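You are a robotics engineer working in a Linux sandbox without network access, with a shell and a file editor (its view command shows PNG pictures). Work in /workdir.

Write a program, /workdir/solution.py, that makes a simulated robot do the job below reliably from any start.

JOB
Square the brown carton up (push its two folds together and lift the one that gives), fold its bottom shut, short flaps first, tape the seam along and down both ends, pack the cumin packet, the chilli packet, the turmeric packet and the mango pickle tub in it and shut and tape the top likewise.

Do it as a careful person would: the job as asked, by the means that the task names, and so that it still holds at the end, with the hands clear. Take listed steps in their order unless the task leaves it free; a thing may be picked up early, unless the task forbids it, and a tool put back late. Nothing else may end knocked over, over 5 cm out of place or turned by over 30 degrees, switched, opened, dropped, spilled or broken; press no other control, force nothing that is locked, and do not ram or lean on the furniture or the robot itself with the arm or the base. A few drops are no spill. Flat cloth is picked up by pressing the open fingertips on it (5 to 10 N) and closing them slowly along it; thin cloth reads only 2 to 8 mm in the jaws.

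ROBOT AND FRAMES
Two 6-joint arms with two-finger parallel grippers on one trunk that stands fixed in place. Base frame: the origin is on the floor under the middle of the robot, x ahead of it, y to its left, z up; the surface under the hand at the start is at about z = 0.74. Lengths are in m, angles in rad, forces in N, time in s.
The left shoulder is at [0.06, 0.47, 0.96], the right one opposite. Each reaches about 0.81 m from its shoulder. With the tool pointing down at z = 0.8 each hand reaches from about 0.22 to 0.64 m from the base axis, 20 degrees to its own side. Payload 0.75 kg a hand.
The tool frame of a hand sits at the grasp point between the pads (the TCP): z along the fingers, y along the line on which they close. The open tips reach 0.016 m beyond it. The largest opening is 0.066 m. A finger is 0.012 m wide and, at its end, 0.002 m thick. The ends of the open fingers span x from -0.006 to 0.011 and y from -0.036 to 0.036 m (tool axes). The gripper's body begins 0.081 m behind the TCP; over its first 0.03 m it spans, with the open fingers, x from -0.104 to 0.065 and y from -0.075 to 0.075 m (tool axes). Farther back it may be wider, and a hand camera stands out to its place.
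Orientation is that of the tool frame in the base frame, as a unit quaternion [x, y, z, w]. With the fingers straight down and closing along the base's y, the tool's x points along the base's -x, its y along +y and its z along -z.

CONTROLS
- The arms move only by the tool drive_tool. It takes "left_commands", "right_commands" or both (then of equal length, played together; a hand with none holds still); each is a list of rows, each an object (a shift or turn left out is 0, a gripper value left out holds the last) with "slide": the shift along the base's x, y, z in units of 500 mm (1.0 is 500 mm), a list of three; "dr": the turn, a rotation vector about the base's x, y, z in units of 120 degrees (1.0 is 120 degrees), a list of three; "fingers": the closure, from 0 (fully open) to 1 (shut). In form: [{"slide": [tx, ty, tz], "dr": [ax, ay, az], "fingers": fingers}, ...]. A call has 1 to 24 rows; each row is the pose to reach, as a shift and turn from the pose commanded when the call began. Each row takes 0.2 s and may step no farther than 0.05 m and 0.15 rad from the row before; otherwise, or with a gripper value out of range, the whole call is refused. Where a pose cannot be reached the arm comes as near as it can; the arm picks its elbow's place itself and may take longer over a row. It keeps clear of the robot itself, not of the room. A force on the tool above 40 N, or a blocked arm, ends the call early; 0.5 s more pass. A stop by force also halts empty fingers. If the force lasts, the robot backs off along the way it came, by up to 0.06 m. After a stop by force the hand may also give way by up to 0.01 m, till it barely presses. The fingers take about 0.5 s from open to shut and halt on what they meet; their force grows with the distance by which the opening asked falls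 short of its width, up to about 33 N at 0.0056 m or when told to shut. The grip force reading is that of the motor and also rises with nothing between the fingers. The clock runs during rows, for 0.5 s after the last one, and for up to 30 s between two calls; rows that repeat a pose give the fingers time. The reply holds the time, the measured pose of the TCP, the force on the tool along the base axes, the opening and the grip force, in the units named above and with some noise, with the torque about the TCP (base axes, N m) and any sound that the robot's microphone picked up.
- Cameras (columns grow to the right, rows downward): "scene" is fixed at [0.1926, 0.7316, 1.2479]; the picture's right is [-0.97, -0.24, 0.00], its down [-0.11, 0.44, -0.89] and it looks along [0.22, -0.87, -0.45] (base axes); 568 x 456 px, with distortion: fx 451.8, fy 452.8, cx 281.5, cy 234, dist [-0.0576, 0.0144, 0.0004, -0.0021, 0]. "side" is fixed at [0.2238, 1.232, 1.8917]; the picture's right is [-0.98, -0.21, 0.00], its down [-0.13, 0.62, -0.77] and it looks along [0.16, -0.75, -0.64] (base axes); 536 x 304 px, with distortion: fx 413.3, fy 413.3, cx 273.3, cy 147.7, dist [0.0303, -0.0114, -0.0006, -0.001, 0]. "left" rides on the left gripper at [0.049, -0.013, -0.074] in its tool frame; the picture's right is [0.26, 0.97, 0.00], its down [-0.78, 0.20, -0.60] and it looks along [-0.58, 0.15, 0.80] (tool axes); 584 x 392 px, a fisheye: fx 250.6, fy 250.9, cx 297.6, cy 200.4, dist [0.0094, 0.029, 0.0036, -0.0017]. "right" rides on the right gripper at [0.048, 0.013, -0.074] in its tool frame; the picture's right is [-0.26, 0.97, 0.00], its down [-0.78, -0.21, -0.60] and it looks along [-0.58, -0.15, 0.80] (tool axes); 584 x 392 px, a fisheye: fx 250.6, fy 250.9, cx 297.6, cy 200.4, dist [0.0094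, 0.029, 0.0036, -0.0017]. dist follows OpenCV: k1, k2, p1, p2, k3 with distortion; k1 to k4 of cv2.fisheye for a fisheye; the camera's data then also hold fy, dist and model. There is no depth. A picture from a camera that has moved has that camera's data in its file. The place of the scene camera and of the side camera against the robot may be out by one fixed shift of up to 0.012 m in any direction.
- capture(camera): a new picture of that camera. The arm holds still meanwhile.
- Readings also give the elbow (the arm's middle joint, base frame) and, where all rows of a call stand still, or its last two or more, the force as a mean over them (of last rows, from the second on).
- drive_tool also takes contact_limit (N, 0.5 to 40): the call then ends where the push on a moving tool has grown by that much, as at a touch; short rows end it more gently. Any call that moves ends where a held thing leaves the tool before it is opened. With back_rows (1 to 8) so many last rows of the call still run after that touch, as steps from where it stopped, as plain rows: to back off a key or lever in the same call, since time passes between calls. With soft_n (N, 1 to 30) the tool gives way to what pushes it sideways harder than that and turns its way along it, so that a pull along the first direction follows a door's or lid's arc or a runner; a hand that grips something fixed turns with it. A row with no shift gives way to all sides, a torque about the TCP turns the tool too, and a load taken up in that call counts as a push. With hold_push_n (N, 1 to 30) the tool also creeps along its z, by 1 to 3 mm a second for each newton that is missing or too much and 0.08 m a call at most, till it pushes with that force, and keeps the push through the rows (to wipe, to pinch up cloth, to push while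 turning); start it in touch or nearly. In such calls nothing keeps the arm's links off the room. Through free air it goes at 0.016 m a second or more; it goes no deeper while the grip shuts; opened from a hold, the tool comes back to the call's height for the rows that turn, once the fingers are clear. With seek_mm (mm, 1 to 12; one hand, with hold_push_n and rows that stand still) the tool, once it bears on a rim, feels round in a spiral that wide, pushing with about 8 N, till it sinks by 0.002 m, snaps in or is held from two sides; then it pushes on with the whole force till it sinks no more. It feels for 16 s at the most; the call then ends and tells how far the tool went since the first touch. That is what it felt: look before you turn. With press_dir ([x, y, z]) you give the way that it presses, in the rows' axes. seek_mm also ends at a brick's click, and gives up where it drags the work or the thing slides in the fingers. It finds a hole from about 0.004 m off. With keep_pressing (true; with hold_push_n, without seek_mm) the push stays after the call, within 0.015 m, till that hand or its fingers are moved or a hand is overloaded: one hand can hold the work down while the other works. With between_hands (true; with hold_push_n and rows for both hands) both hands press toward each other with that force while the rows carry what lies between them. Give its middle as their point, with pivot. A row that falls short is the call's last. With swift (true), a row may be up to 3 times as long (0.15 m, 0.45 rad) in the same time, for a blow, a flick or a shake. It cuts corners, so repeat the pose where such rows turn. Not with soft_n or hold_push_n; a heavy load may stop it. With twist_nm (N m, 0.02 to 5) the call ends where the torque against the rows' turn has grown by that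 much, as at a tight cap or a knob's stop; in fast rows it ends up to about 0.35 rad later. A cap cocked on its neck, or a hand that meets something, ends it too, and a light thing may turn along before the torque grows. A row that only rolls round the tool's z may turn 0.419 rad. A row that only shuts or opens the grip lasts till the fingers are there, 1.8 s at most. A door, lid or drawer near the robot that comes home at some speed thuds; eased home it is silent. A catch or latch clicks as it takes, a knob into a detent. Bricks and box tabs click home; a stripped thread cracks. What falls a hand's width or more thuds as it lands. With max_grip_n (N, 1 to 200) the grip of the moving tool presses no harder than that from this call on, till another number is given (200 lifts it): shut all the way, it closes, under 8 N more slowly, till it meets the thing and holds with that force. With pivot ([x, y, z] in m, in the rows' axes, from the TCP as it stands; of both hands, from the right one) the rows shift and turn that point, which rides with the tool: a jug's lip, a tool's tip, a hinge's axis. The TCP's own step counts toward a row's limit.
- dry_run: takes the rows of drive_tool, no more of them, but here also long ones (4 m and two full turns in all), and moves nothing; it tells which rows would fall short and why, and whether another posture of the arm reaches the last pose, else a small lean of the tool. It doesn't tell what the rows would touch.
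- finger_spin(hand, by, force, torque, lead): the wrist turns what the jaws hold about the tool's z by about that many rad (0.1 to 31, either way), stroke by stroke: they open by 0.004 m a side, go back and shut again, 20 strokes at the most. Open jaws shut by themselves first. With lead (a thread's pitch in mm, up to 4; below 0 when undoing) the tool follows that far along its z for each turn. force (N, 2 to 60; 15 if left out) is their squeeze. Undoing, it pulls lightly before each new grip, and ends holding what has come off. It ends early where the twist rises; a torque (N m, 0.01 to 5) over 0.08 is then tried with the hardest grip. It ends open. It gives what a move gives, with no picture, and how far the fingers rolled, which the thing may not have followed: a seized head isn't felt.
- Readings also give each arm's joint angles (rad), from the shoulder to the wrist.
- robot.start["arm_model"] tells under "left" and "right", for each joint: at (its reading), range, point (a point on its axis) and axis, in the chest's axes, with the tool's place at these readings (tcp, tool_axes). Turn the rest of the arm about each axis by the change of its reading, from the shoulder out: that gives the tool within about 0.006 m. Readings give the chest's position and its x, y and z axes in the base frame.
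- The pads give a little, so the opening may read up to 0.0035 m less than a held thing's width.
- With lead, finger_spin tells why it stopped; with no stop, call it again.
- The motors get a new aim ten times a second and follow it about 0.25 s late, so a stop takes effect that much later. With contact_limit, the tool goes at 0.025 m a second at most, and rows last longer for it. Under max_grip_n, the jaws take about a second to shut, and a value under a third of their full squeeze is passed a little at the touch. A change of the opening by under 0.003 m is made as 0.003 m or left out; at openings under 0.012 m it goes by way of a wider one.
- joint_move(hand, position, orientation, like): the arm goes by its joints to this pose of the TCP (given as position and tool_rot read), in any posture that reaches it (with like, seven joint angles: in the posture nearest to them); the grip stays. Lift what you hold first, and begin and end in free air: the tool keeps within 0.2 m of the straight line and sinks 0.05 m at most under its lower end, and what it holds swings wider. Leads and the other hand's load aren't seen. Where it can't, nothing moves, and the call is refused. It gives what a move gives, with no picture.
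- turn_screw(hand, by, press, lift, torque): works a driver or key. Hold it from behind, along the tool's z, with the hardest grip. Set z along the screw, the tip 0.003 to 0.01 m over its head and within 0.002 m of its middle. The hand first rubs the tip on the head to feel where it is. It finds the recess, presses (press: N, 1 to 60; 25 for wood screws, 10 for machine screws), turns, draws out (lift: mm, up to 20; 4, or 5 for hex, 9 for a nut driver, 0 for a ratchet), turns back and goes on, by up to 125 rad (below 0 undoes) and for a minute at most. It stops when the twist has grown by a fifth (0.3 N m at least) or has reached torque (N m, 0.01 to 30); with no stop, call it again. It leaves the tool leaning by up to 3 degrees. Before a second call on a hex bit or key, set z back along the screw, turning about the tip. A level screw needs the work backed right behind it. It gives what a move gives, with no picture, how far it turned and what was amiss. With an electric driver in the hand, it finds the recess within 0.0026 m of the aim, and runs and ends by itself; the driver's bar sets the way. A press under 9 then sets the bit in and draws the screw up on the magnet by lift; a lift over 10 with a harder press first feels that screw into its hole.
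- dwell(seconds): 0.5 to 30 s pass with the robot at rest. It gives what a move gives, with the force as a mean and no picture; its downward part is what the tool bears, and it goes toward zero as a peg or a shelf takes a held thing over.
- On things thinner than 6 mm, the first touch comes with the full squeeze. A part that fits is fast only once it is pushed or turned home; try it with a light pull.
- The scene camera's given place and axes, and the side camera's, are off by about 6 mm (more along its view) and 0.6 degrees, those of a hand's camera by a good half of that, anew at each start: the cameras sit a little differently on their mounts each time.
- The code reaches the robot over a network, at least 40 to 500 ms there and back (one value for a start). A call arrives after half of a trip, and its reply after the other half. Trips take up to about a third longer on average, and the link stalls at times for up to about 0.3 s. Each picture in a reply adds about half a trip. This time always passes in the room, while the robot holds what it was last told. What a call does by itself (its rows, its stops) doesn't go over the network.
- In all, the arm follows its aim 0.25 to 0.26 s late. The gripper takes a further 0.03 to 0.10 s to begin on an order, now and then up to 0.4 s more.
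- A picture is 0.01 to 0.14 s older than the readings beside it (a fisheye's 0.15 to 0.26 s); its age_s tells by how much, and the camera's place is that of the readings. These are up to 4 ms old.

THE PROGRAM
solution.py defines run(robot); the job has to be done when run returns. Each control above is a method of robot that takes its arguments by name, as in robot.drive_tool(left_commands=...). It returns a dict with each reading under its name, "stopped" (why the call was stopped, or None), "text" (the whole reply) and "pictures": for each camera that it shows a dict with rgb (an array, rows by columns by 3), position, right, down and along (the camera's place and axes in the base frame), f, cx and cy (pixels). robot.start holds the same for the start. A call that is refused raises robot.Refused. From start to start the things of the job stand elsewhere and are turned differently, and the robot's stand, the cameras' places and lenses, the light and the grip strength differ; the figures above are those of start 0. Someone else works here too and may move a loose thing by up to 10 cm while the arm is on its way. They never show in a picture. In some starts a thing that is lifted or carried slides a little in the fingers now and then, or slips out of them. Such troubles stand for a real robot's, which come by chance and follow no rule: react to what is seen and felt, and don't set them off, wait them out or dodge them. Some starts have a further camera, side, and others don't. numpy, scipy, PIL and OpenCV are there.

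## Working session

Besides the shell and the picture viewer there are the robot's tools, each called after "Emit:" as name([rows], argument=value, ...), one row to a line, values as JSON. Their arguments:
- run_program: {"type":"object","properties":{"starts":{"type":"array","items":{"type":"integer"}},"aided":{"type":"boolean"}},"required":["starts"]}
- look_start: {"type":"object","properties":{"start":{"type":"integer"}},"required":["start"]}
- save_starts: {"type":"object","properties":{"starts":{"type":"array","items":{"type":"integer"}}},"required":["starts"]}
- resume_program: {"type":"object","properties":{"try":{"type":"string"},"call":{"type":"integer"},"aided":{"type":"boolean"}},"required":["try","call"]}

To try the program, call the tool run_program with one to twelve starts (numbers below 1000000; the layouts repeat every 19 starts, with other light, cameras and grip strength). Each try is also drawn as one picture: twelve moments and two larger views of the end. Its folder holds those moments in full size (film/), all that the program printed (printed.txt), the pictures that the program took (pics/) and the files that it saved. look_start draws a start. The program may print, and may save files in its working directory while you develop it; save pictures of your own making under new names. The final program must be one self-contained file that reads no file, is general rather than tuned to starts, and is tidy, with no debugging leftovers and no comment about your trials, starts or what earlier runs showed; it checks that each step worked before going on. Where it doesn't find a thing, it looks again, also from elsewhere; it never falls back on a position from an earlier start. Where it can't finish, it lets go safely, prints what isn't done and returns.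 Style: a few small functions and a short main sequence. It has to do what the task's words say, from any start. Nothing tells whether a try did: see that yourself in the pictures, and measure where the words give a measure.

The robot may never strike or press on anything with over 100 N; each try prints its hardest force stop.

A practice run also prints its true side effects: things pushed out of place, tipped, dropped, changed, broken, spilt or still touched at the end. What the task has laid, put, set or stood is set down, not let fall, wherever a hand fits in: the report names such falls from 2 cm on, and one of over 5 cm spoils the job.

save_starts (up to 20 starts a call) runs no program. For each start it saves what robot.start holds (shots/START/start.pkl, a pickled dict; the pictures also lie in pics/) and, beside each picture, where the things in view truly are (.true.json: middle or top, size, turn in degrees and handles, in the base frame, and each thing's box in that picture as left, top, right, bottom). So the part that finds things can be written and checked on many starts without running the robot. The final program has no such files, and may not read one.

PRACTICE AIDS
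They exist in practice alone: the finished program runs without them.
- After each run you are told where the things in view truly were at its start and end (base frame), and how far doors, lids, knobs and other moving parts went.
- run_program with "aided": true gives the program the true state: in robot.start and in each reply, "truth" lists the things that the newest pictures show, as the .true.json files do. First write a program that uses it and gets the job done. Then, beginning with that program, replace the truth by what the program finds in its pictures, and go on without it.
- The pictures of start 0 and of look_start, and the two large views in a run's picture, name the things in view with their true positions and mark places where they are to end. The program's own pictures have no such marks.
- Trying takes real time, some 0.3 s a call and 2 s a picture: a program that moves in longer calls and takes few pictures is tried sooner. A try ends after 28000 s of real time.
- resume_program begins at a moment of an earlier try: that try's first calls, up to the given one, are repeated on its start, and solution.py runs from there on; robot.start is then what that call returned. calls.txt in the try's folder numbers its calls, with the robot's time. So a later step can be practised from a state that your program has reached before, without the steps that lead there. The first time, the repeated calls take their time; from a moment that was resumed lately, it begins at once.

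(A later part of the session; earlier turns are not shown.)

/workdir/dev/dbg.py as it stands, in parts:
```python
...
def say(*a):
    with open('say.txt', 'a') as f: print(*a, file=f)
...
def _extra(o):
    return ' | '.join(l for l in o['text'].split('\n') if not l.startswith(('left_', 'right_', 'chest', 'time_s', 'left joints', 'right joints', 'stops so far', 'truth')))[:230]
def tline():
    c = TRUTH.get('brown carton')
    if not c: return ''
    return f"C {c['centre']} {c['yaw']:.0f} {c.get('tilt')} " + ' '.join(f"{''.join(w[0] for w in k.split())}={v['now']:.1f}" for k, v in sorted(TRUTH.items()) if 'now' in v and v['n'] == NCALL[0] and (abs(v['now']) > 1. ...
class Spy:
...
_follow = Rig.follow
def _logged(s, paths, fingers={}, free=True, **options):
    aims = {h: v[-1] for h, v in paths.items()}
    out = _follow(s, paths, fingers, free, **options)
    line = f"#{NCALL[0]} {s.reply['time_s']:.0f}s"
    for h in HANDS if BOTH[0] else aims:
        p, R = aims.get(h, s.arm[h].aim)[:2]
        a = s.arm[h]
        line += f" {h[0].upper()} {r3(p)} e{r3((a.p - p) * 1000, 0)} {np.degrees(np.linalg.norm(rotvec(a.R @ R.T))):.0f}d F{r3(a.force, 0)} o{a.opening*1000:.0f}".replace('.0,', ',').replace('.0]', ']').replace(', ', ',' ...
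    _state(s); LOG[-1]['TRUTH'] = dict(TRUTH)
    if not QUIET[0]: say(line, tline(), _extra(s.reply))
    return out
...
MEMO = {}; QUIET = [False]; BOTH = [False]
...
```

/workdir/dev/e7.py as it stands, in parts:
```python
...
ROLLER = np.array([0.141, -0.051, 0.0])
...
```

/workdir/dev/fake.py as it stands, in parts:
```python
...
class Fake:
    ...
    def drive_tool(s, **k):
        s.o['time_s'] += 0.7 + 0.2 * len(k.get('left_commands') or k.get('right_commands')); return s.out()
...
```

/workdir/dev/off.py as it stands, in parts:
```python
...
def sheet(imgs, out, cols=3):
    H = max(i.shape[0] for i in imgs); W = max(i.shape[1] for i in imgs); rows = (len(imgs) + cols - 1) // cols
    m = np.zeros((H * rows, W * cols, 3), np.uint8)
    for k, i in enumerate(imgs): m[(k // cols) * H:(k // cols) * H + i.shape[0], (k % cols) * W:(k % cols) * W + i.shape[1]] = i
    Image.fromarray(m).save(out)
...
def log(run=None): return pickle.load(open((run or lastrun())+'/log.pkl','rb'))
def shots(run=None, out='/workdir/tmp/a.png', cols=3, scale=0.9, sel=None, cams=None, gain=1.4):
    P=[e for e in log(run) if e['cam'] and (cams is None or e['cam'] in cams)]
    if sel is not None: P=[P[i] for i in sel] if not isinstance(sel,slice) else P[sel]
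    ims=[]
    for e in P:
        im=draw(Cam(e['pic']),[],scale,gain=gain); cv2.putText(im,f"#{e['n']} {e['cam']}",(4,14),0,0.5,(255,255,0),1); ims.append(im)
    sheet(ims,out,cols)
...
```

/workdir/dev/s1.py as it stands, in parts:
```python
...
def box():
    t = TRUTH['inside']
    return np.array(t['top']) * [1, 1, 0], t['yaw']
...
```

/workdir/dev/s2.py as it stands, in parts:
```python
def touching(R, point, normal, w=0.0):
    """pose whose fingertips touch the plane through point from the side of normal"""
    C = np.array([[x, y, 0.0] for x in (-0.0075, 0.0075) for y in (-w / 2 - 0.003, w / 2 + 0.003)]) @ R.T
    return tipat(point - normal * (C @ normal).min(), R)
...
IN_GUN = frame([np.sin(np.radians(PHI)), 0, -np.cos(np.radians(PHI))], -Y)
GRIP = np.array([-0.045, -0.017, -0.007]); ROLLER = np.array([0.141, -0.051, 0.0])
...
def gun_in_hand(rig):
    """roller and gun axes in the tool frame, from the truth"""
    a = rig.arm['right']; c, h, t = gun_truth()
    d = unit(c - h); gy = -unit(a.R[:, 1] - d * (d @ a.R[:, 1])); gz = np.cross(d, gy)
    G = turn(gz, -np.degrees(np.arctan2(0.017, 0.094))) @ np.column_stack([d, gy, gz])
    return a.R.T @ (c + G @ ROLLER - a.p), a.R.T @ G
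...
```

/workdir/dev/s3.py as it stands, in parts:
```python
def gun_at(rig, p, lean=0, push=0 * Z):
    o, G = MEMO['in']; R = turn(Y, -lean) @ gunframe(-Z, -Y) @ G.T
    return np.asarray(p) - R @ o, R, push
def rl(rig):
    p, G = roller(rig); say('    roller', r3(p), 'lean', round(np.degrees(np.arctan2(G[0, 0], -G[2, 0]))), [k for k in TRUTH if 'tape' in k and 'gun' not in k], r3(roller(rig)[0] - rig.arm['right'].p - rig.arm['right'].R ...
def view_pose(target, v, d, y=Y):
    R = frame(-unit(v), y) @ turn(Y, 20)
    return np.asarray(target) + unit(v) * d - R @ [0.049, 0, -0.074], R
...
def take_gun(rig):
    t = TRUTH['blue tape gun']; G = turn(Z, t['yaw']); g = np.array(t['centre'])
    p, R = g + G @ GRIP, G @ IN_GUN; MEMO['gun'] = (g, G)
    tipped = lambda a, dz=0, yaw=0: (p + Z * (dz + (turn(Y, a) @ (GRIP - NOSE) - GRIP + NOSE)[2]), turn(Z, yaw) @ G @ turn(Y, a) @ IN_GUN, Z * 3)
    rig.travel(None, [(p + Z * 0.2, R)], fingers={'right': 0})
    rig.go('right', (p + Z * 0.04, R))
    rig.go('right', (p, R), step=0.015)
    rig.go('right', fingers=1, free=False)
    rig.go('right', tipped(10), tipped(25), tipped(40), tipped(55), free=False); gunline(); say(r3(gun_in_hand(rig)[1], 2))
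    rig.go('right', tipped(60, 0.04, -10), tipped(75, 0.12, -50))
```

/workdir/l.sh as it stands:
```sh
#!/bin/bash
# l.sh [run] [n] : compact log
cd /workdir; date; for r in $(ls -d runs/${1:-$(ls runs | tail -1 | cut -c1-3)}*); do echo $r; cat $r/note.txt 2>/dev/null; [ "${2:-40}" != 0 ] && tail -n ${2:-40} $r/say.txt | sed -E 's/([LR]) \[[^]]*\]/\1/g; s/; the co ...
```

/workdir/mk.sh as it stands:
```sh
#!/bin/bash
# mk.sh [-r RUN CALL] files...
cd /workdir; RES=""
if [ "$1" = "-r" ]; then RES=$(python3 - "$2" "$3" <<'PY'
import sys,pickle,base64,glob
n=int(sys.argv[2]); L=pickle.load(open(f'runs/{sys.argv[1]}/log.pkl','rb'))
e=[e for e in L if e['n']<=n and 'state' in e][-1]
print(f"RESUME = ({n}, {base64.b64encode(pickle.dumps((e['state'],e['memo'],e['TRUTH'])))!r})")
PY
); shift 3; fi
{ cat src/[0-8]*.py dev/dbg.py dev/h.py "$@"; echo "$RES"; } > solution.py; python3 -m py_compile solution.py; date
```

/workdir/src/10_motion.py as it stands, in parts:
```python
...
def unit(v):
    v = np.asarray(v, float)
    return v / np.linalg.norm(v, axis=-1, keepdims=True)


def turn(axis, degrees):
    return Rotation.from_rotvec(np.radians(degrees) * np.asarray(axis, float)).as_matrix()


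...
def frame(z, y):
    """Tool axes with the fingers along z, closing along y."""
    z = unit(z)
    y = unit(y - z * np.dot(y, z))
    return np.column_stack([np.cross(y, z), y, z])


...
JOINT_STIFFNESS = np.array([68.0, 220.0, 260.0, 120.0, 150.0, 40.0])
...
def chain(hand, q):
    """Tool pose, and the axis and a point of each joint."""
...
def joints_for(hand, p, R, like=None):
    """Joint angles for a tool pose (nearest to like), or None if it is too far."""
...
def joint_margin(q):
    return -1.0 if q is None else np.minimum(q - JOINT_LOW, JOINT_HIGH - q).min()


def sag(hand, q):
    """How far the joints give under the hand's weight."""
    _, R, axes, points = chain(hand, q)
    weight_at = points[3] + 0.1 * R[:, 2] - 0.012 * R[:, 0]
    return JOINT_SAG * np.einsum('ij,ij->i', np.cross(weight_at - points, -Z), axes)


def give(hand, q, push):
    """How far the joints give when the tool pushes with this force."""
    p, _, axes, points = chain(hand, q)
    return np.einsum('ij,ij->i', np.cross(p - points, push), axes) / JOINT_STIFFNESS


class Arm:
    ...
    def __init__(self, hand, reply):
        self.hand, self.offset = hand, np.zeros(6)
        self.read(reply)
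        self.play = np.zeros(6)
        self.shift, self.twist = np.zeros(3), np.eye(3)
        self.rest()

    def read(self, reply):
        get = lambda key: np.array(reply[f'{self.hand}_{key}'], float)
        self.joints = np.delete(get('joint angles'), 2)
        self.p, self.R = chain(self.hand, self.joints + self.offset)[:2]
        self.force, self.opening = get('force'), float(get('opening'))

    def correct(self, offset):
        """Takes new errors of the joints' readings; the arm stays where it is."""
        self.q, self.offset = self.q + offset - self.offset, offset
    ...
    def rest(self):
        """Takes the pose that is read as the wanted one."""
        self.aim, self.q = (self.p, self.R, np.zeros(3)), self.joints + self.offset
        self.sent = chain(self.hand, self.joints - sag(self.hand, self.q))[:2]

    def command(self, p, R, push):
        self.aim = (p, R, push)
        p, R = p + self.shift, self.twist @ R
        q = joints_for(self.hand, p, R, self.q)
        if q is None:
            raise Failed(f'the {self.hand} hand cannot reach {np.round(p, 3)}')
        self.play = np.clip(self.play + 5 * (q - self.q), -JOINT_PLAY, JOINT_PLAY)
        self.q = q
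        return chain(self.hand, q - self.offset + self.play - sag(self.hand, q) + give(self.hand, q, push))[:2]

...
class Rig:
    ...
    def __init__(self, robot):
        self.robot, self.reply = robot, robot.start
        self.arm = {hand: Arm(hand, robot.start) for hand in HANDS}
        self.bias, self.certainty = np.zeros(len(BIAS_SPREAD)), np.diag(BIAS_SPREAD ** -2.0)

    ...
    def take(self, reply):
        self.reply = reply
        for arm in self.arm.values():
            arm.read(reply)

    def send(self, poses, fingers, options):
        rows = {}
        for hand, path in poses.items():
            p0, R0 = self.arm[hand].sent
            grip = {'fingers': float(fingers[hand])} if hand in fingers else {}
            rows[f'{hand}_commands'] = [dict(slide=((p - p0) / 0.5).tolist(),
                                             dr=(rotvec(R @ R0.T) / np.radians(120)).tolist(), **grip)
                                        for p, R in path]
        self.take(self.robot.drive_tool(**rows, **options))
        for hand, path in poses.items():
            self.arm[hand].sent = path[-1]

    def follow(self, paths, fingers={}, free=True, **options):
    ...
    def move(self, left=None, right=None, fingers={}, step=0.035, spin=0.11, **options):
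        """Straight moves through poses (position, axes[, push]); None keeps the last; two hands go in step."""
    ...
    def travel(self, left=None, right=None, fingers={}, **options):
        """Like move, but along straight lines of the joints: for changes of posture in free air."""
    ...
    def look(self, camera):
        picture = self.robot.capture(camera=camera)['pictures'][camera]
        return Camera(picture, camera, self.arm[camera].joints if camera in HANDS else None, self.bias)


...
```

View /workdir/tmp/a.png

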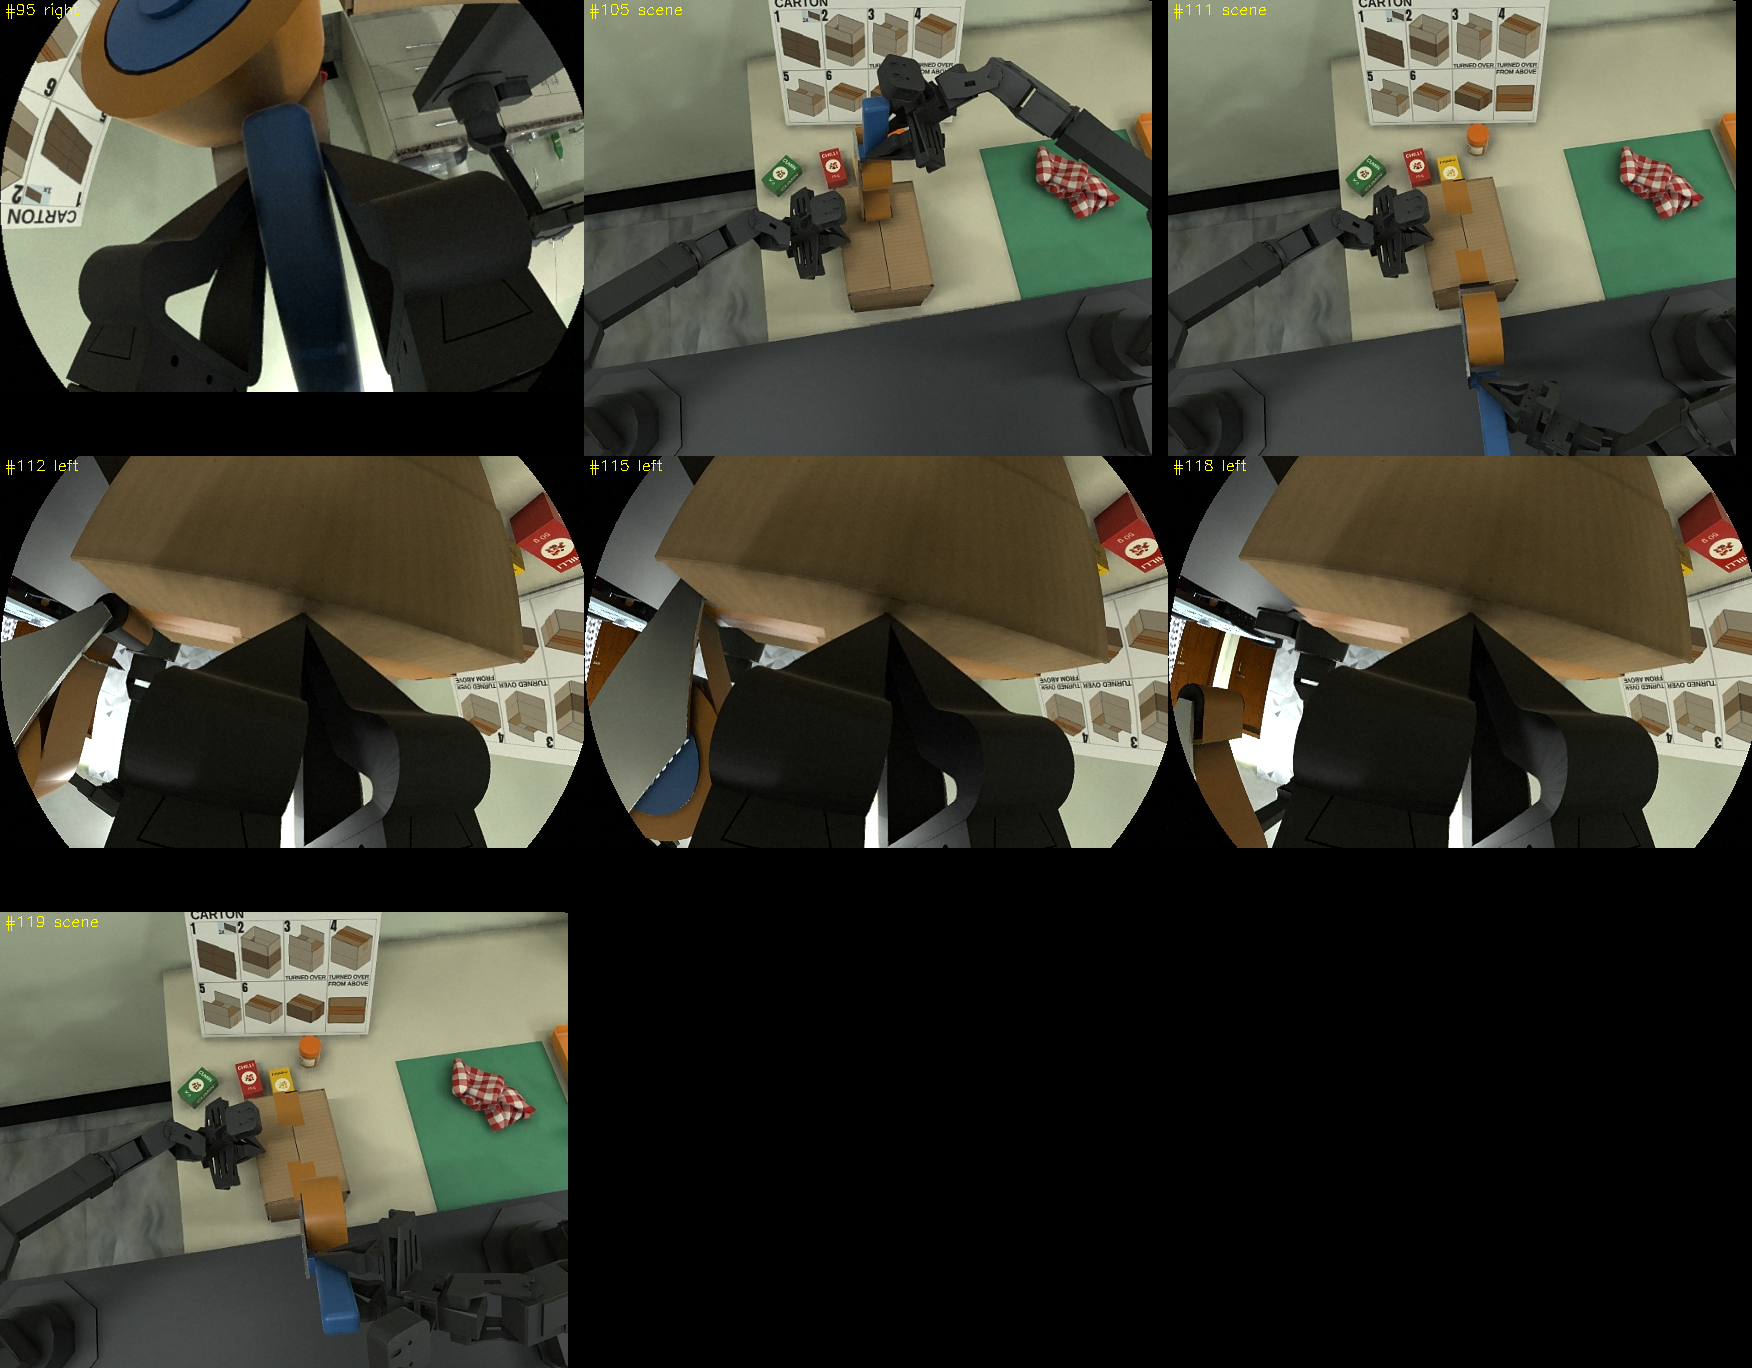

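```bash
cd /workdir && cat > dev/e19.py <<'E'
def trial(rig):
    l, r = rig.arm['left'], rig.arm['right']; c, yaw = box()
    rig.move([(l.p + [0, 0.03, 0.08], None)], [(r.p + [0.1, -0.2, 0.0], None)], free=False, fingers={'left': 0})
    for tgt, v, d in (([0, 0, 0.92], [0, 0.1, 1], 0.22), ([-0.1, 0, 0.89], [-1, 0.3, 0.7], 0.2), ([0.1, 0, 0.89], [0.35, 1, 0.3], 0.2)):
        for a in (0, 30, -30, 60, -60, 90, -90):
            p, R = view_pose(c + tgt, v, d, turn(unit(v), a) @ np.cross(Z, v) * (-1))
            if joint_margin(joints_for('left', p, R, l.q)) > 0.1: break
        rig.travel([(p, R)]); rig.look('left')
E
./mk.sh -r 036_start4 117 dev/h2.py dev/s1.py dev/s2.py dev/s3.py dev/e19.py; python3 dev/fake.py 036_start4 117 v
```

```text
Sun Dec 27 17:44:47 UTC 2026
#118 223s l m0.60 d0.03 [0.8, 0.1, 1.7, -2.4, -0.8, 2.0] r m0.97 d0.30 [0.9, -0.8, 2.1, 0.3, 0.9, -1.1] 
#120 232s l m0.19 d0.14 [1.2, 0.6, 0.7, 2.9, -1.6, 1.2] 
#123 242s l m0.27 d0.14 [1.6, 0.4, 1.5, 2.4, -1.2, -1.6] 
#125 246s l m0.47 d0.13 [0.5, 0.7, 1.1, 1.0, 1.3, -1.7] 
end 246.2
```

Emit:
resume_program(try="036_start4", call=117, aided=true)

```text
start 4: the program ran to its end; ended at 247 s after 9 calls; force stops 0; side effects: parcel gun is still touched; picture: runs/037_start4/film.png
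truly, at the start (base frame, m): brown carton middle [0.324, 0.039, 0.742], turned -80.0 degrees; cumin packet middle [0.566, 0.149, 0.758], turned -139.0 degrees; brown carton inside top [0.28, 0.032, 0.818], turned -80.0 degrees; chilli packet middle [0.566, 0.027, 0.758], turned -84.0 degrees; turmeric packet middle [0.535, -0.048, 0.758], turned -87.0 degrees; mango pickle tub middle [0.61, -0.126, 0.774], turned 177.0 degrees; brown carton back wall middle [0.349, -0.108, 0.751], turned to 178.0 degrees (shut 90.0, open 0.0); brown carton back bottom flap middle [0.261, -0.123, 0.751], turned to 0.0 degrees (shut 90.0, open 0.0); brown carton back top flap middle [0.437, -0.093, 0.751], turned to 0.0 degrees (shut 90.0, open 0.0); brown carton front bottom flap middle [0.236, 0.024, 0.742], turned to 0.0 degrees (shut 90.0, open 0.0); brown carton left wall middle [0.319, 0.069, 0.748], turned to 2.0 degrees (shut 90.0, open 0.0); brown carton left bottom flap middle [0.235, 0.055, 0.748], turned to 0.0 degrees (shut 90.0, open 0.0); brown carton front top flap middle [0.411, 0.054, 0.742], turned to 0.0 degrees (shut 90.0, open 0.0); blue tape gun middle [0.453, -0.262, 0.769], turned -3.0 degrees; brown carton left top flap middle [0.402, 0.083, 0.748], turned to 0.0 degrees (shut 90.0, open 0.0)
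truly, at the end (base frame, m): brown carton middle [0.318, -0.115, 0.866], turned 4.0 degrees; cumin packet middle [0.566, 0.149, 0.758], turned -139.0 degrees; brown carton inside top [0.313, -0.039, 0.911], turned 4.0 degrees; chilli packet middle [0.566, 0.027, 0.758], turned -84.0 degrees; turmeric packet middle [0.535, -0.048, 0.758], turned -87.0 degrees; mango pickle tub middle [0.61, -0.126, 0.774], turned 177.0 degrees; blue tape gun middle [0.225, -0.242, 1.158], turned -8.0 degrees; brown carton right bottom flap middle [0.384, -0.033, 0.913], turned to 89.9 degrees (shut 90.0, open 0.0); brown carton right wall middle [0.423, -0.031, 0.866], turned to 87.5 degrees (shut 90.0, open 0.0); brown carton back bottom flap middle [0.317, 0.0, 0.917], turned to 90.2 degrees (shut 90.0, open 0.0); brown carton back wall middle [0.314, 0.038, 0.866], turned to 92.5 degrees (shut 90.0, open 0.0); brown carton right top flap middle [0.423, -0.032, 0.782], turned to -0.0 degrees (shut 90.0, open 0.0); brown carton front bottom flap middle [0.315, -0.077, 0.917], turned to 90.2 degrees (shut 90.0, open 0.0); brown carton back top flap middle [0.314, 0.038, 0.778], turned to 0.8 degrees (shut 90.0, open 0.0); brown carton left bottom flap middle [0.248, -0.045, 0.913], turned to 89.9 degrees (shut 90.0, open 0.0); brown carton front top flap middle [0.318, -0.115, 0.778], turned to 1.2 degrees (shut 90.0, open 0.0)
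truly, parts that move: brown carton back wall turns from 90 (shut) to 0 (open) degrees: 178 at the start, 92.5 to 178 on the way, 92.5 at the end; brown carton back bottom flap turns from 90 (shut) to 0 (open) degrees: 0 at the start, 0 to 90.3 on the way, 90.2 at the end; brown carton back top flap turns from 90 (shut) to 0 (open) degrees: 0 at the start, 0 to 1.6 on the way, 0.8 at the end; brown carton front bottom flap turns from 90 (shut) to 0 (open) degrees: 0 at the start, 0 to 90.3 on the way, 90.2 at the end; brown carton left wall turns from 90 (shut) to 0 (open) degrees: 2 at the start, 2 to 87.5 on the way, 87.5 at the end; brown carton left bottom flap turns from 90 (shut) to 0 (open) degrees: 0 at the start, 0 to 90 on the way, 89.9 at the end; brown carton front top flap turns from 90 (shut) to 0 (open) degrees: 0 at the start, 0 to 2.8 on the way, 1.2 at the end; brown carton left top flap turns from 90 (shut) to 0 (open) degrees: 0 at the start, 0 to 0 on the way, 0 at the end
```

```bash
cd /workdir && ./l.sh 037 70 | sed -E 's/C \[[^]]*\] 0 90//; s/lbf=90.0 lw=87.4 rbf=90.0//'; rm -f tmp/a.png; python3 -c "exec(open('dev/off.py').read()); shots(scale=1.1,cols=3)"
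```

```text
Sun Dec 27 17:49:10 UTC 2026
runs/037_start4
#118 223s L e[1,-2,2] 1d F[-0,-1,-6] o66 R e[-1,-1,15] 1d F[2,4,2] o22 C [0.318, -0.115, 0.866] 4 90 bbf=90.2 fbf=90.2 lbf=89.9 lw=87.5 rbf=89.9 
#120 232s L e[-0,-1,3] 1d F[-7,17,-6] o66 C [0.318, -0.115, 0.866] 4 90 bbf=90.2 fbf=90.2 lbf=89.9 lw=87.5 rbf=89.9 
#123 242s L e[2,0,-2] 1d F[0,-8,-2] o66 C [0.318, -0.115, 0.866] 4 90 bbf=90.2 fbf=90.2 lbf=89.9 lw=87.5 rbf=89.9 
#125 247s L e[2,2,1] 1d F[-12,6,2] o66 C [0.318, -0.115, 0.866] 4 90 bbf=90.2 fbf=90.2 lbf=89.9 rbf=89.9 
```

View /workdir/tmp/a.png

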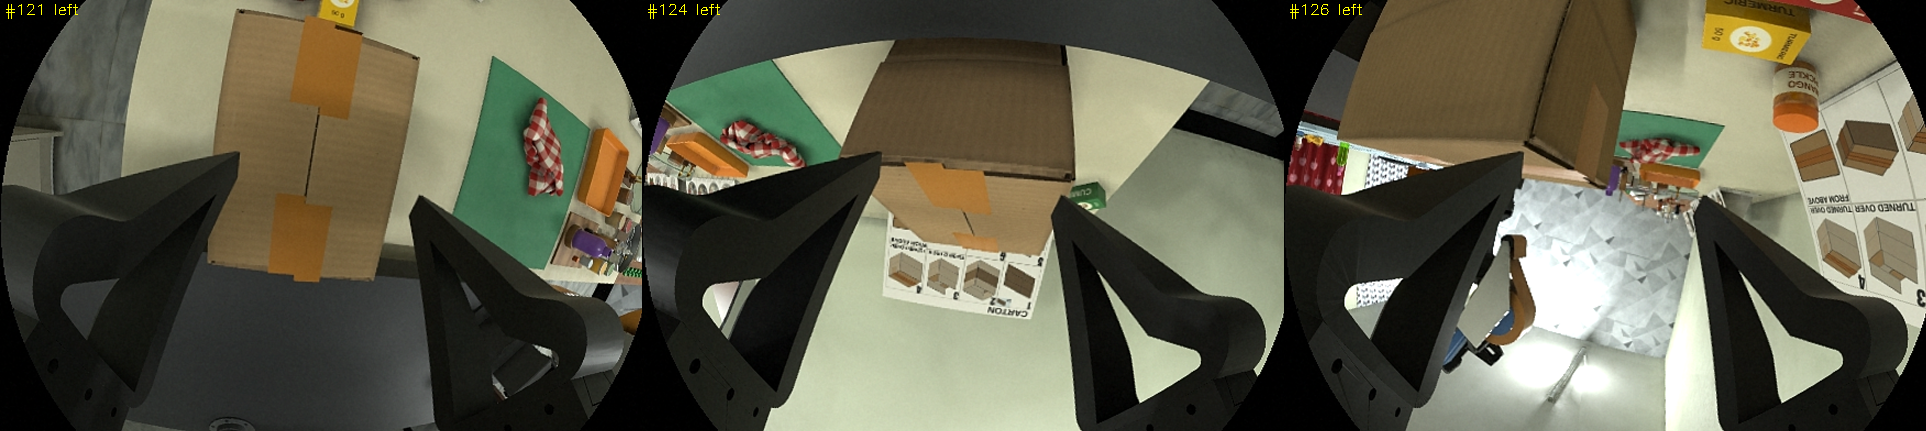

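```bash
cd /workdir && python3 - <<'E'
s=open('src/10_motion.py').read()
s=s.replace('''def give(hand, q, push):
    """How far the joints give when the tool pushes with this force."""
    p, _, axes, points = chain(hand, q)
    return np.einsum('ij,ij->i', np.cross(p - points, push), axes) / JOINT_STIFFNESS
''','''def give(hand, q, push, at):
    """How far the joints give when a point of the tool pushes with this force."""
    p, R, axes, points = chain(hand, q)
    return np.einsum('ij,ij->i', np.cross(p + R @ at - points, push), axes) / JOINT_STIFFNESS
''')
s=s.replace('''        self.shift, self.twist = np.zeros(3), np.eye(3)
        self.rest()
''','''        self.shift, self.twist = np.zeros(3), np.eye(3)
        self.carry()
        self.rest()

    def carry(self, weight=0.0, centre=0 * Z, tip=0 * Z):
        """Notes the weight in the hand, where it acts and with which point it pushes (tool axes)."""
        self.weight, self.centre, self.tip = weight, centre, tip

    def droop(self, q):
        return sag(self.hand, q) - give(self.hand, q, self.weight * Z, self.centre)
''')
s=s.replace("self.sent = chain(self.hand, self.joints - sag(self.hand, self.q))[:2]","self.sent = chain(self.hand, self.joints - self.droop(self.q))[:2]")
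s=s.replace("return chain(self.hand, q - self.offset + self.play - sag(self.hand, q) + give(self.hand, q, push))[:2]","return chain(self.hand, q - self.offset + self.play - self.droop(q) + give(self.hand, q, push, self.tip))[:2]")
s=s.replace('''        self.take(self.robot.drive_tool(**rows, **options))
''','''        self.take(self.robot.drive_tool(**rows, **options))
        self.heard += self.reply['text'].partition('heard:')[2].split('\\n')[0]
''')
s=s.replace("self.robot, self.reply = robot, robot.start","self.robot, self.reply, self.heard = robot, robot.start, ''")
open('src/10_motion.py','w').write(s)
s=open('dev/dbg.py').read()
s=s.replace("    out = _follow(s, paths, fingers, free, **options)\n","    n0 = len(s.heard); out = _follow(s, paths, fingers, free, **options)\n")
s=s.replace("say(line, tline(), _extra(s.reply))","say(line, tline(), _extra(s.reply), s.heard[n0:])").replace("'truth')))","'truth', 'heard')))")
s=s.replace("""if 'now' in v and v['n'] == NCALL[0] and (abs(v['now']) > 1.5)""","""if 'now' in v and v['n'] == NCALL[0] and (abs(v['now']) > 3.5) and abs(v['now'] - 89) > 2""")
open('dev/dbg.py','w').write(s)
s=open('dev/s3.py').read()
s=s.replace("""    rig.go('right', tipped(60, 0.04, -10), tipped(75, 0.12, -50))
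""","""    rig.arm['right'].carry(4.2, IN_GUN.T @ ([0.03, -0.005, -0.005] - GRIP), IN_GUN.T @ (ROLLER - GRIP))
    rig.go('right', tipped(60, 0.04, -10)[:2], tipped(75, 0.12, -50)[:2])
""")
open('dev/s3.py','w').write(s)
E
python3 - <<'E'
import pickle
L=pickle.load(open('/workdir/runs/036_start4/log.pkl','rb'))
for e in L:
    if 'heard' in e['o']['text']: print(e['n'], [k for k in e['o'] if 'left' not in k and 'right' not in k], e['o'].get('heard'))
E
cat > dev/e18.py <<'E'
def trial(rig):
    r = rig.arm['right']; l = rig.arm['left']
    r.carry(4.2, IN_GUN.T @ ([0.03, -0.005, -0.005] - GRIP), IN_GUN.T @ (ROLLER - GRIP)); r.shift, r.twist = 0 * Z, np.eye(3)
    c, yaw = box(); y = c[1]; MEMO['in'] = gun_in_hand(rig)
    far, top, near = c[0] + 0.111 + 0.0115, 0.919 + 0.0115, c[0] - 0.107 - 0.0115
    go = lambda *L, **k: (rig.go('right', *[gun_at(rig, *l) for l in L], free=False, **k), rl(rig))
    go(([far + 0.02, y, 0.89], 0), ([far + 0.015, y, 0.862], 0))
    go(([far, y, 0.862], 0, -X * 5), step=0.005)
    go(([far, y, 0.915], 0, -X * 5), step=0.008)
    go(([far - 0.003, y, top + 0.003], 0, -X * 1), ([far - 0.018, y, top + 0.004], 0, -X * 2), step=0.006)
    go(([far - 0.025, y, top - 0.002], 3, -Z * 10), ([far - 0.085, y, top - 0.002], 8, -Z * 10), step=0.008)
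    R = frame([0, -1, -1.1], X)
    side = lambda z: touching(R, c + [0.0, 0.058, 0.919 + z], Z)
    rig.go('left', (l.p + Z * 0.04, None), (l.p + [-0.01, 0.12, 0.06], None), free=False)
    rig.travel([side(0.03)], None, fingers={'left': 1})
    rig.go('left', side(0.005), (*side(0), -Z * 14), step=0.01, free=False)
    go(([near + 0.1, y, top - 0.002], 10, -Z * 10), step=0.01)
    go(([near + 0.06, y, top - 0.002], 25, -Z * 8), step=0.01, spin=0.06)
    go(([near + 0.025, y, top], 52, -Z * 6), step=0.01, spin=0.06)
    go(([near + 0.005, y, top], 54, -Z * 5), ([near - 0.008, y, top - 0.006], 54, -Z * 2), ([near - 0.006, y, top - 0.02], 54), step=0.005)
    go(([near, y, top - 0.022], 54, X * 5), step=0.006)
    go(([near, y, top - 0.068], 54, X * 5), step=0.006)
    for a in (46, 38, 30):
        go(([near, y, top - 0.068], a, X * 4), spin=0.05)
        if 'snap' in rig.heard: break
    go(([near - 0.03, y, top - 0.06], 40), step=0.008)
    go(([near - 0.04, y, top + 0.05], 32), step=0.02)
    rig.move([(l.p + [0, 0.01, 0.05], None)], [(r.p + [0.1, -0.2, 0.0], None)], free=False); rig.look('scene')
    for tgt, v, d in (([-0.1, 0, 0.89], [-1, 0.3, 0.7], 0.2),):
        for a in (0, 30, -30, 60, -60, 90, -90):
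            p, R = view_pose(c + tgt, v, d, turn(unit(v), a) @ np.cross(Z, v) * (-1))
            if joint_margin(joints_for('left', p, R, l.q)) > 0.1: break
        rig.travel([(l.p + Z * 0.05, l.R), (p, R)], fingers={'left': 0}); rig.look('left')
E
./mk.sh -r 036_start4 94 dev/h2.py dev/s1.py dev/s2.py dev/s3.py dev/e18.py; python3 dev/fake.py 036_start4 94
```

```text
96 ['stopped', 'text', 'time_s', 'chest position', 'chest axes', 'heard', 'truth'] rip
98 ['stopped', 'text', 'time_s', 'chest position', 'chest axes', 'heard', 'truth'] rip
101 ['stopped', 'text', 'time_s', 'chest position', 'chest axes', 'heard', 'truth'] rip
106 ['stopped', 'text', 'time_s', 'chest position', 'chest axes', 'heard', 'truth'] snap, rip
109 ['stopped', 'text', 'time_s', 'chest position', 'chest axes', 'heard', 'truth'] rip
114 ['stopped', 'text', 'time_s', 'chest position', 'chest axes', 'heard', 'truth'] snap
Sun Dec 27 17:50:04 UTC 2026
#114 223s l m0.57 d0.02 [0.9, 0.2, 1.7, -2.5, -0.7, 2.0] r m0.87 d0.30 [1.0, -0.9, 2.2, 0.2, 0.8, -1.0] <<<
end 227.10000000000005
```

Emit:
resume_program(try="036_start4", call=94, aided=true)

```text
start 4: the program ran to its end; ended at 224 s after 21 calls; force stops 0; side effects: parcel gun is still touched; picture: runs/038_start4/film.png
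truly, at the start (base frame, m): brown carton middle [0.324, 0.039, 0.742], turned -80.0 degrees; cumin packet middle [0.566, 0.149, 0.758], turned -139.0 degrees; brown carton inside top [0.28, 0.032, 0.818], turned -80.0 degrees; chilli packet middle [0.566, 0.027, 0.758], turned -84.0 degrees; turmeric packet middle [0.535, -0.048, 0.758], turned -87.0 degrees; mango pickle tub middle [0.61, -0.126, 0.774], turned 177.0 degrees; brown carton back wall middle [0.349, -0.108, 0.751], turned to 178.0 degrees (shut 90.0, open 0.0); brown carton back bottom flap middle [0.261, -0.123, 0.751], turned to 0.0 degrees (shut 90.0, open 0.0); brown carton back top flap middle [0.437, -0.093, 0.751], turned to 0.0 degrees (shut 90.0, open 0.0); brown carton front bottom flap middle [0.236, 0.024, 0.742], turned to 0.0 degrees (shut 90.0, open 0.0); brown carton left wall middle [0.319, 0.069, 0.748], turned to 2.0 degrees (shut 90.0, open 0.0); brown carton left bottom flap middle [0.235, 0.055, 0.748], turned to 0.0 degrees (shut 90.0, open 0.0); brown carton front top flap middle [0.411, 0.054, 0.742], turned to 0.0 degrees (shut 90.0, open 0.0); blue tape gun middle [0.453, -0.262, 0.769], turned -3.0 degrees; brown carton left top flap middle [0.402, 0.083, 0.748], turned to 0.0 degrees (shut 90.0, open 0.0)
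truly, at the end (base frame, m): brown carton middle [0.322, -0.119, 0.866], turned 0.0 degrees; cumin packet middle [0.566, 0.149, 0.758], turned -139.0 degrees; brown carton inside top [0.323, -0.043, 0.911], turned 0.0 degrees; chilli packet middle [0.566, 0.027, 0.758], turned -84.0 degrees; turmeric packet middle [0.535, -0.048, 0.758], turned -87.0 degrees; mango pickle tub middle [0.61, -0.126, 0.774], turned 177.0 degrees; blue tape gun middle [0.225, -0.257, 1.135], turned -40.0 degrees; brown carton left bottom flap middle [0.258, -0.044, 0.913], turned to 89.9 degrees (shut 90.0, open 0.0); brown carton left wall middle [0.219, -0.042, 0.866], turned to 87.4 degrees (shut 90.0, open 0.0); brown carton back bottom flap middle [0.33, -0.004, 0.917], turned to 90.2 degrees (shut 90.0, open 0.0); brown carton front bottom flap middle [0.323, -0.081, 0.917], turned to 90.2 degrees (shut 90.0, open 0.0); brown carton left top flap middle [0.219, -0.042, 0.782], turned to 0.0 degrees (shut 90.0, open 0.0); brown carton back wall middle [0.33, 0.034, 0.866], turned to 92.6 degrees (shut 90.0, open 0.0); brown carton right bottom flap middle [0.395, -0.042, 0.913], turned to 89.9 degrees (shut 90.0, open 0.0); brown carton back top flap middle [0.33, 0.033, 0.778], turned to 1.1 degrees (shut 90.0, open 0.0); brown carton front top flap middle [0.322, -0.118, 0.778], turned to 1.5 degrees (shut 90.0, open 0.0)
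truly, parts that move: brown carton back wall turns from 90 (shut) to 0 (open) degrees: 178 at the start, 92.5 to 178 on the way, 92.6 at the end; brown carton back bottom flap turns from 90 (shut) to 0 (open) degrees: 0 at the start, 0 to 90.3 on the way, 90.2 at the end; brown carton back top flap turns from 90 (shut) to 0 (open) degrees: 0 at the start, 0 to 1.5 on the way, 1.1 at the end; brown carton front bottom flap turns from 90 (shut) to 0 (open) degrees: 0 at the start, 0 to 90.3 on the way, 90.2 at the end; brown carton left wall turns from 90 (shut) to 0 (open) degrees: 2 at the start, 2 to 87.5 on the way, 87.4 at the end; brown carton left bottom flap turns from 90 (shut) to 0 (open) degrees: 0 at the start, 0 to 90 on the way, 89.9 at the end; brown carton front top flap turns from 90 (shut) to 0 (open) degrees: 0 at the start, 0 to 2.8 on the way, 1.5 at the end; brown carton left top flap turns from 90 (shut) to 0 (open) degrees: 0 at the start, 0 to 0 on the way, 0 at the end
```

```bash
cd /workdir && ./l.sh 038 70; rm -f tmp/a.png; python3 -c "exec(open('dev/off.py').read()); shots(scale=1.1,cols=3)"
```

```text
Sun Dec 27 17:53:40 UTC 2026
runs/038_start4
#95 180s R e[1,0,-4] 1d F[20,11,-1] o22 C [0.322, -0.121, 0.866] 0 90   
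    roller [0.46, -0.045, 0.858] lean 0 [] [-0.002, 0.0, 0.001]
#96 182s R e[-2,2,-5] 1d F[22,11,-2] o22 C [0.322, -0.121, 0.866] 0 90   
    roller [0.447, -0.041, 0.856] lean 1 [] [0.004, 0.002, -0.002]
#97 184s R e[-4,4,-1] 1d F[-14,-12,-12] o22 C [0.322, -0.121, 0.866] 0 90    rip
    roller [0.447, -0.039, 0.911] lean 2 [] [0.005, 0.003, -0.002]
#98 186s R e[-7,6,-3] 1d F[19,13,4] o22 C [0.322, -0.121, 0.866] 0 90   
    roller [0.422, -0.038, 0.93] lean 1 [] [0.002, 0.001, -0.001]
#99 189s R e[3,-2,2] 1d F[8,6,8] o22 C [0.322, -0.121, 0.866] 0 90    rip, rip
    roller [0.367, -0.041, 0.931] lean 9 [] [0.001, 0.004, 0.0]
#100 192s L e[-0,-1,-10] 1d F[2,-11,2] o66 C [0.322, -0.12, 0.866] 0 90   
#101 196s L e[-1,0,-12] 1d F[0,-0,3] o0 C [0.322, -0.12, 0.866] 0 90   
#102 198s L e[0,-0,-2] 1d F[-1,0,18] o0 C [0.322, -0.121, 0.866] 0 90   
#103 200s R e[1,1,-12] 2d F[10,8,2] o22 C [0.322, -0.121, 0.866] 0 90    snap
    roller [0.298, -0.111, 0.936] lean 8 [] [-0.006, -0.064, 0.019]
#104 202s R e[-0,-1,-10] 1d F[5,10,2] o22 C [0.322, -0.121, 0.866] 0 90   
    roller [0.25, -0.109, 0.936] lean 23 [] [-0.012, -0.061, 0.018]
#105 205s R e[-1,-2,-12] 2d F[0,0,2] o22 C [0.322, -0.121, 0.866] 0 90   
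    roller [0.207, -0.112, 0.93] lean 50 [] [-0.017, -0.064, 0.015]
#106 208s R e[0,0,-3] 1d F[-2,0,1] o22 C [0.322, -0.121, 0.866] 0 90   
    roller [0.176, -0.109, 0.918] lean 52 [] [-0.021, -0.063, 0.011]
#107 210s R e[14,-2,-4] 2d F[-3,8,-3] o22 C [0.322, -0.121, 0.866] 0 90   
    roller [0.196, -0.116, 0.917] lean 53 [] [-0.023, -0.065, 0.012]
#108 212s R e[14,-2,-4] 2d F[-2,1,1] o22 C [0.322, -0.121, 0.866] 0 90   
    roller [0.198, -0.115, 0.872] lean 53 [] [-0.022, -0.063, 0.012]
#109 213s R e[10,-3,-2] 2d F[-2,1,-11] o22 C [0.322, -0.121, 0.866] 0 90   
    roller [0.195, -0.115, 0.874] lean 45 [] [-0.02, -0.064, 0.013]
#110 214s R e[-0,-1,-2] 1d F[0,1,-11] o22 C [0.322, -0.121, 0.866] 0 90   
    roller [0.157, -0.108, 0.881] lean 38 [] [-0.016, -0.063, 0.014]
#111 217s R e[0,-1,0] 1d F[-1,-0,-10] o22 C [0.322, -0.121, 0.866] 0 90   
    roller [0.146, -0.109, 0.996] lean 30 [] [-0.017, -0.065, 0.016]
#112 219s L e[0,-1,5] 0d F[1,-2,-5] o0 R e[1,-2,-1] 1d F[3,4,1] o22 C [0.322, -0.119, 0.866] 0 90   
#114 224s L e[1,-2,2] 0d F[0,11,-2] o66 C [0.322, -0.119, 0.866] 0 90   
```

View /workdir/tmp/a.png

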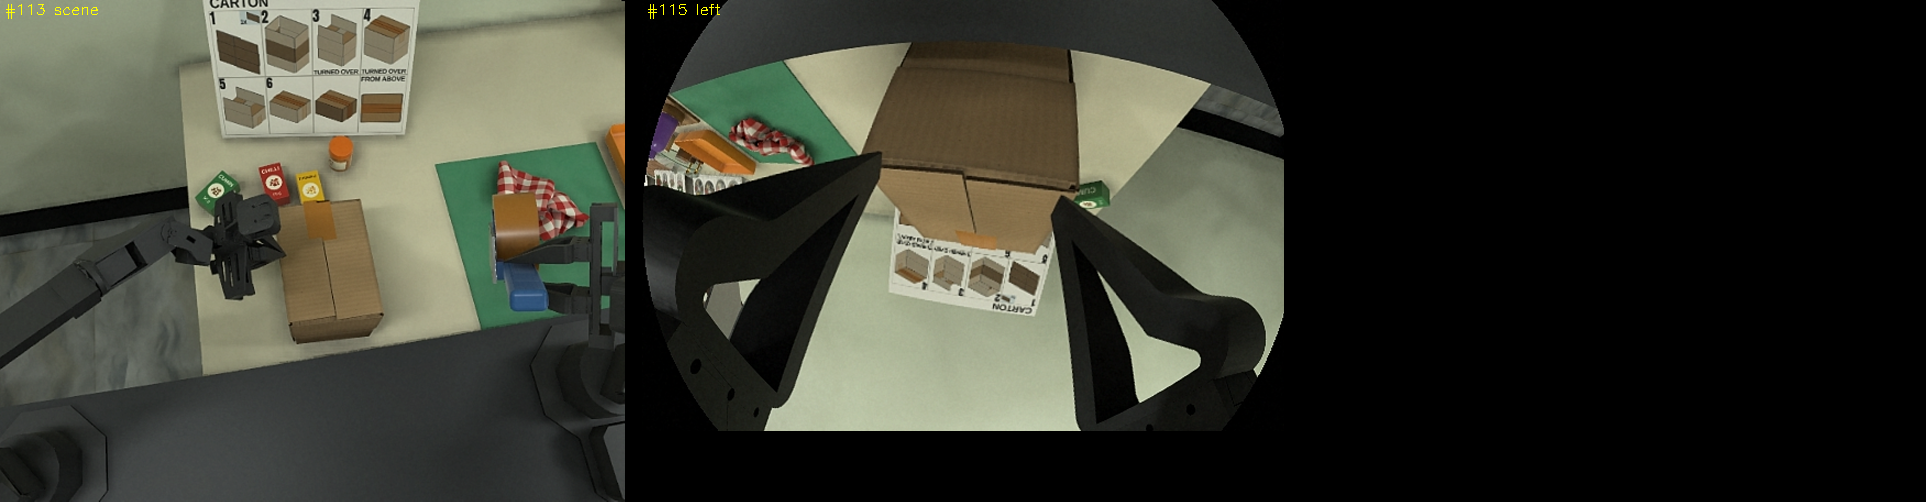

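```bash
cd /workdir && python3 - <<'E'
import pickle
for run in ('036','038'):
  L=pickle.load(open(f'/workdir/runs/{run}_start4/log.pkl','rb'))
  for e in L:
    if 98<=e['n']<=107:
        g=[t for t in e['o'].get('truth',[]) if 'gun' in t['name']]
        print(run, e['n'], e['o'].get('time_s'), e['o'].get('heard'), g and (g[0]['centre'], g[0]['handles'], g[0]['tilt']), e['o'].get('right_position'), e['o'].get('right_opening'), e['o'].get('right_ft_torque'))
E
ls runs/038_start4/film; python3 - <<'E'
exec(open('/workdir/dev/off.py').read())
F=sorted(glob.glob('/workdir/runs/038_start4/film/*.png'))
sheet([np.array(Image.open(f).convert('RGB'))[:, 70:570] for f in F[8:12]],'/workdir/tmp/a.png',4)
E
```

```text
036 98 184.4 rip ([0.486, -0.037, 1.049], [[0.461, -0.038, 1.14]], 90) [0.4675, -0.0381, 1.0942] 0.022 [0.18, -0.79, 0.01]
036 99 185.9 None ([0.479, -0.032, 1.073], [[0.455, -0.034, 1.165]], 91) [0.4608, -0.0344, 1.1185] 0.022 [0.12, -0.23, 0.04]
036 100 187.9 None ([0.467, -0.037, 1.081], [[0.448, -0.038, 1.174]], 90) [0.4514, -0.0385, 1.1275] 0.0217 [-0.17, 0.25, 0.07]
036 101 190.2 rip ([0.414, -0.041, 1.073], [[0.395, -0.041, 1.166]], 90) [0.3983, -0.0419, 1.1195] 0.0217 [0.03, 0.13, 0.13]
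036 102 192.5 None ([0.413, -0.041, 1.073], [[0.395, -0.041, 1.166]], 90) [0.3973, -0.0415, 1.1195] 0.0217 [0.09, 0.16, 0.06]
036 103 196.6 None ([0.415, -0.043, 1.073], [[0.396, -0.042, 1.166]], 90) [0.3987, -0.0432, 1.1195] 0.0217 [0.06, 0.08, 0.0]
036 104 198.6 None ([0.414, -0.043, 1.073], [[0.395, -0.042, 1.166]], 90) [0.3981, -0.0429, 1.1194] 0.0217 [0.15, 0.1, -0.03]
036 105 None None ([0.414, -0.043, 1.073], [[0.395, -0.042, 1.166]], 90) None None None
036 106 204.5 snap, rip ([0.17, -0.038, 1.059], [[0.087, -0.036, 1.105]], 89) [0.1467, -0.0412, 1.078] 0.0217 [0.1, -0.07, 0.18]
036 107 206.0 None ([0.125, -0.039, 1.047], [[0.036, -0.036, 1.079]], 89) [0.0995, -0.0412, 1.0615] 0.0217 [-0.07, 0.41, 0.09]
038 98 186.0 None ([0.472, -0.037, 1.072], [[0.454, -0.037, 1.166]], 91) [0.4567, -0.038, 1.1187] 0.0217 [-0.08, 0.22, 0.16]
038 99 189.3 rip, rip ([0.396, -0.043, 1.078], [[0.365, -0.044, 1.168]], 91) [0.374, -0.0435, 1.1202] 0.0217 [-0.13, -0.12, 0.12]
038 100 191.6 None ([0.394, -0.042, 1.078], [[0.364, -0.043, 1.168]], 91) [0.3727, -0.0428, 1.1203] 0.0217 [-0.14, -0.13, 0.1]
038 101 195.7 None ([0.387, -0.059, 1.073], [[0.36, -0.021, 1.156]], 67) [0.3669, -0.0444, 1.109] 0.0215 [-0.05, 0.09, 0.17]
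038 102 197.6 None ([0.387, -0.059, 1.072], [[0.36, -0.021, 1.155]], 67) [0.3669, -0.0443, 1.1085] 0.0215 [-0.06, 0.13, 0.19]
038 103 199.7 snap ([0.33, -0.054, 1.071], [[0.301, -0.016, 1.154]], 67) [0.3101, -0.0397, 1.1058] 0.0217 [-0.12, 0.19, 0.15]
038 104 202.2 None ([0.246, -0.052, 1.075], [[0.197, -0.015, 1.147]], 69) [0.2244, -0.0415, 1.0977] 0.0217 [-0.23, 0.19, 0.08]
038 105 205.3 None ([0.142, -0.053, 1.051], [[0.066, -0.014, 1.093]], 74) [0.1247, -0.0418, 1.0662] 0.0217 [0.04, 0.41, 0.04]
038 106 208.4 None ([0.107, -0.05, 1.037], [[0.03, -0.011, 1.076]], 76) [0.09, -0.0382, 1.0526] 0.0217 [0.01, 0.27, -0.15]
038 107 209.5 None ([0.126, -0.054, 1.034], [[0.049, -0.012, 1.071]], 76) [0.109, -0.0407, 1.0484] 0.0217 [0.03, 0.4, -0.17]
00_144s.png
01_155s.png
02_155s.png
03_166s.png
04_175s.png
05_186s.png
06_186s.png
07_198s.png
08_208s.png
09_219s.png
10_219s.png
11_224s.png
```

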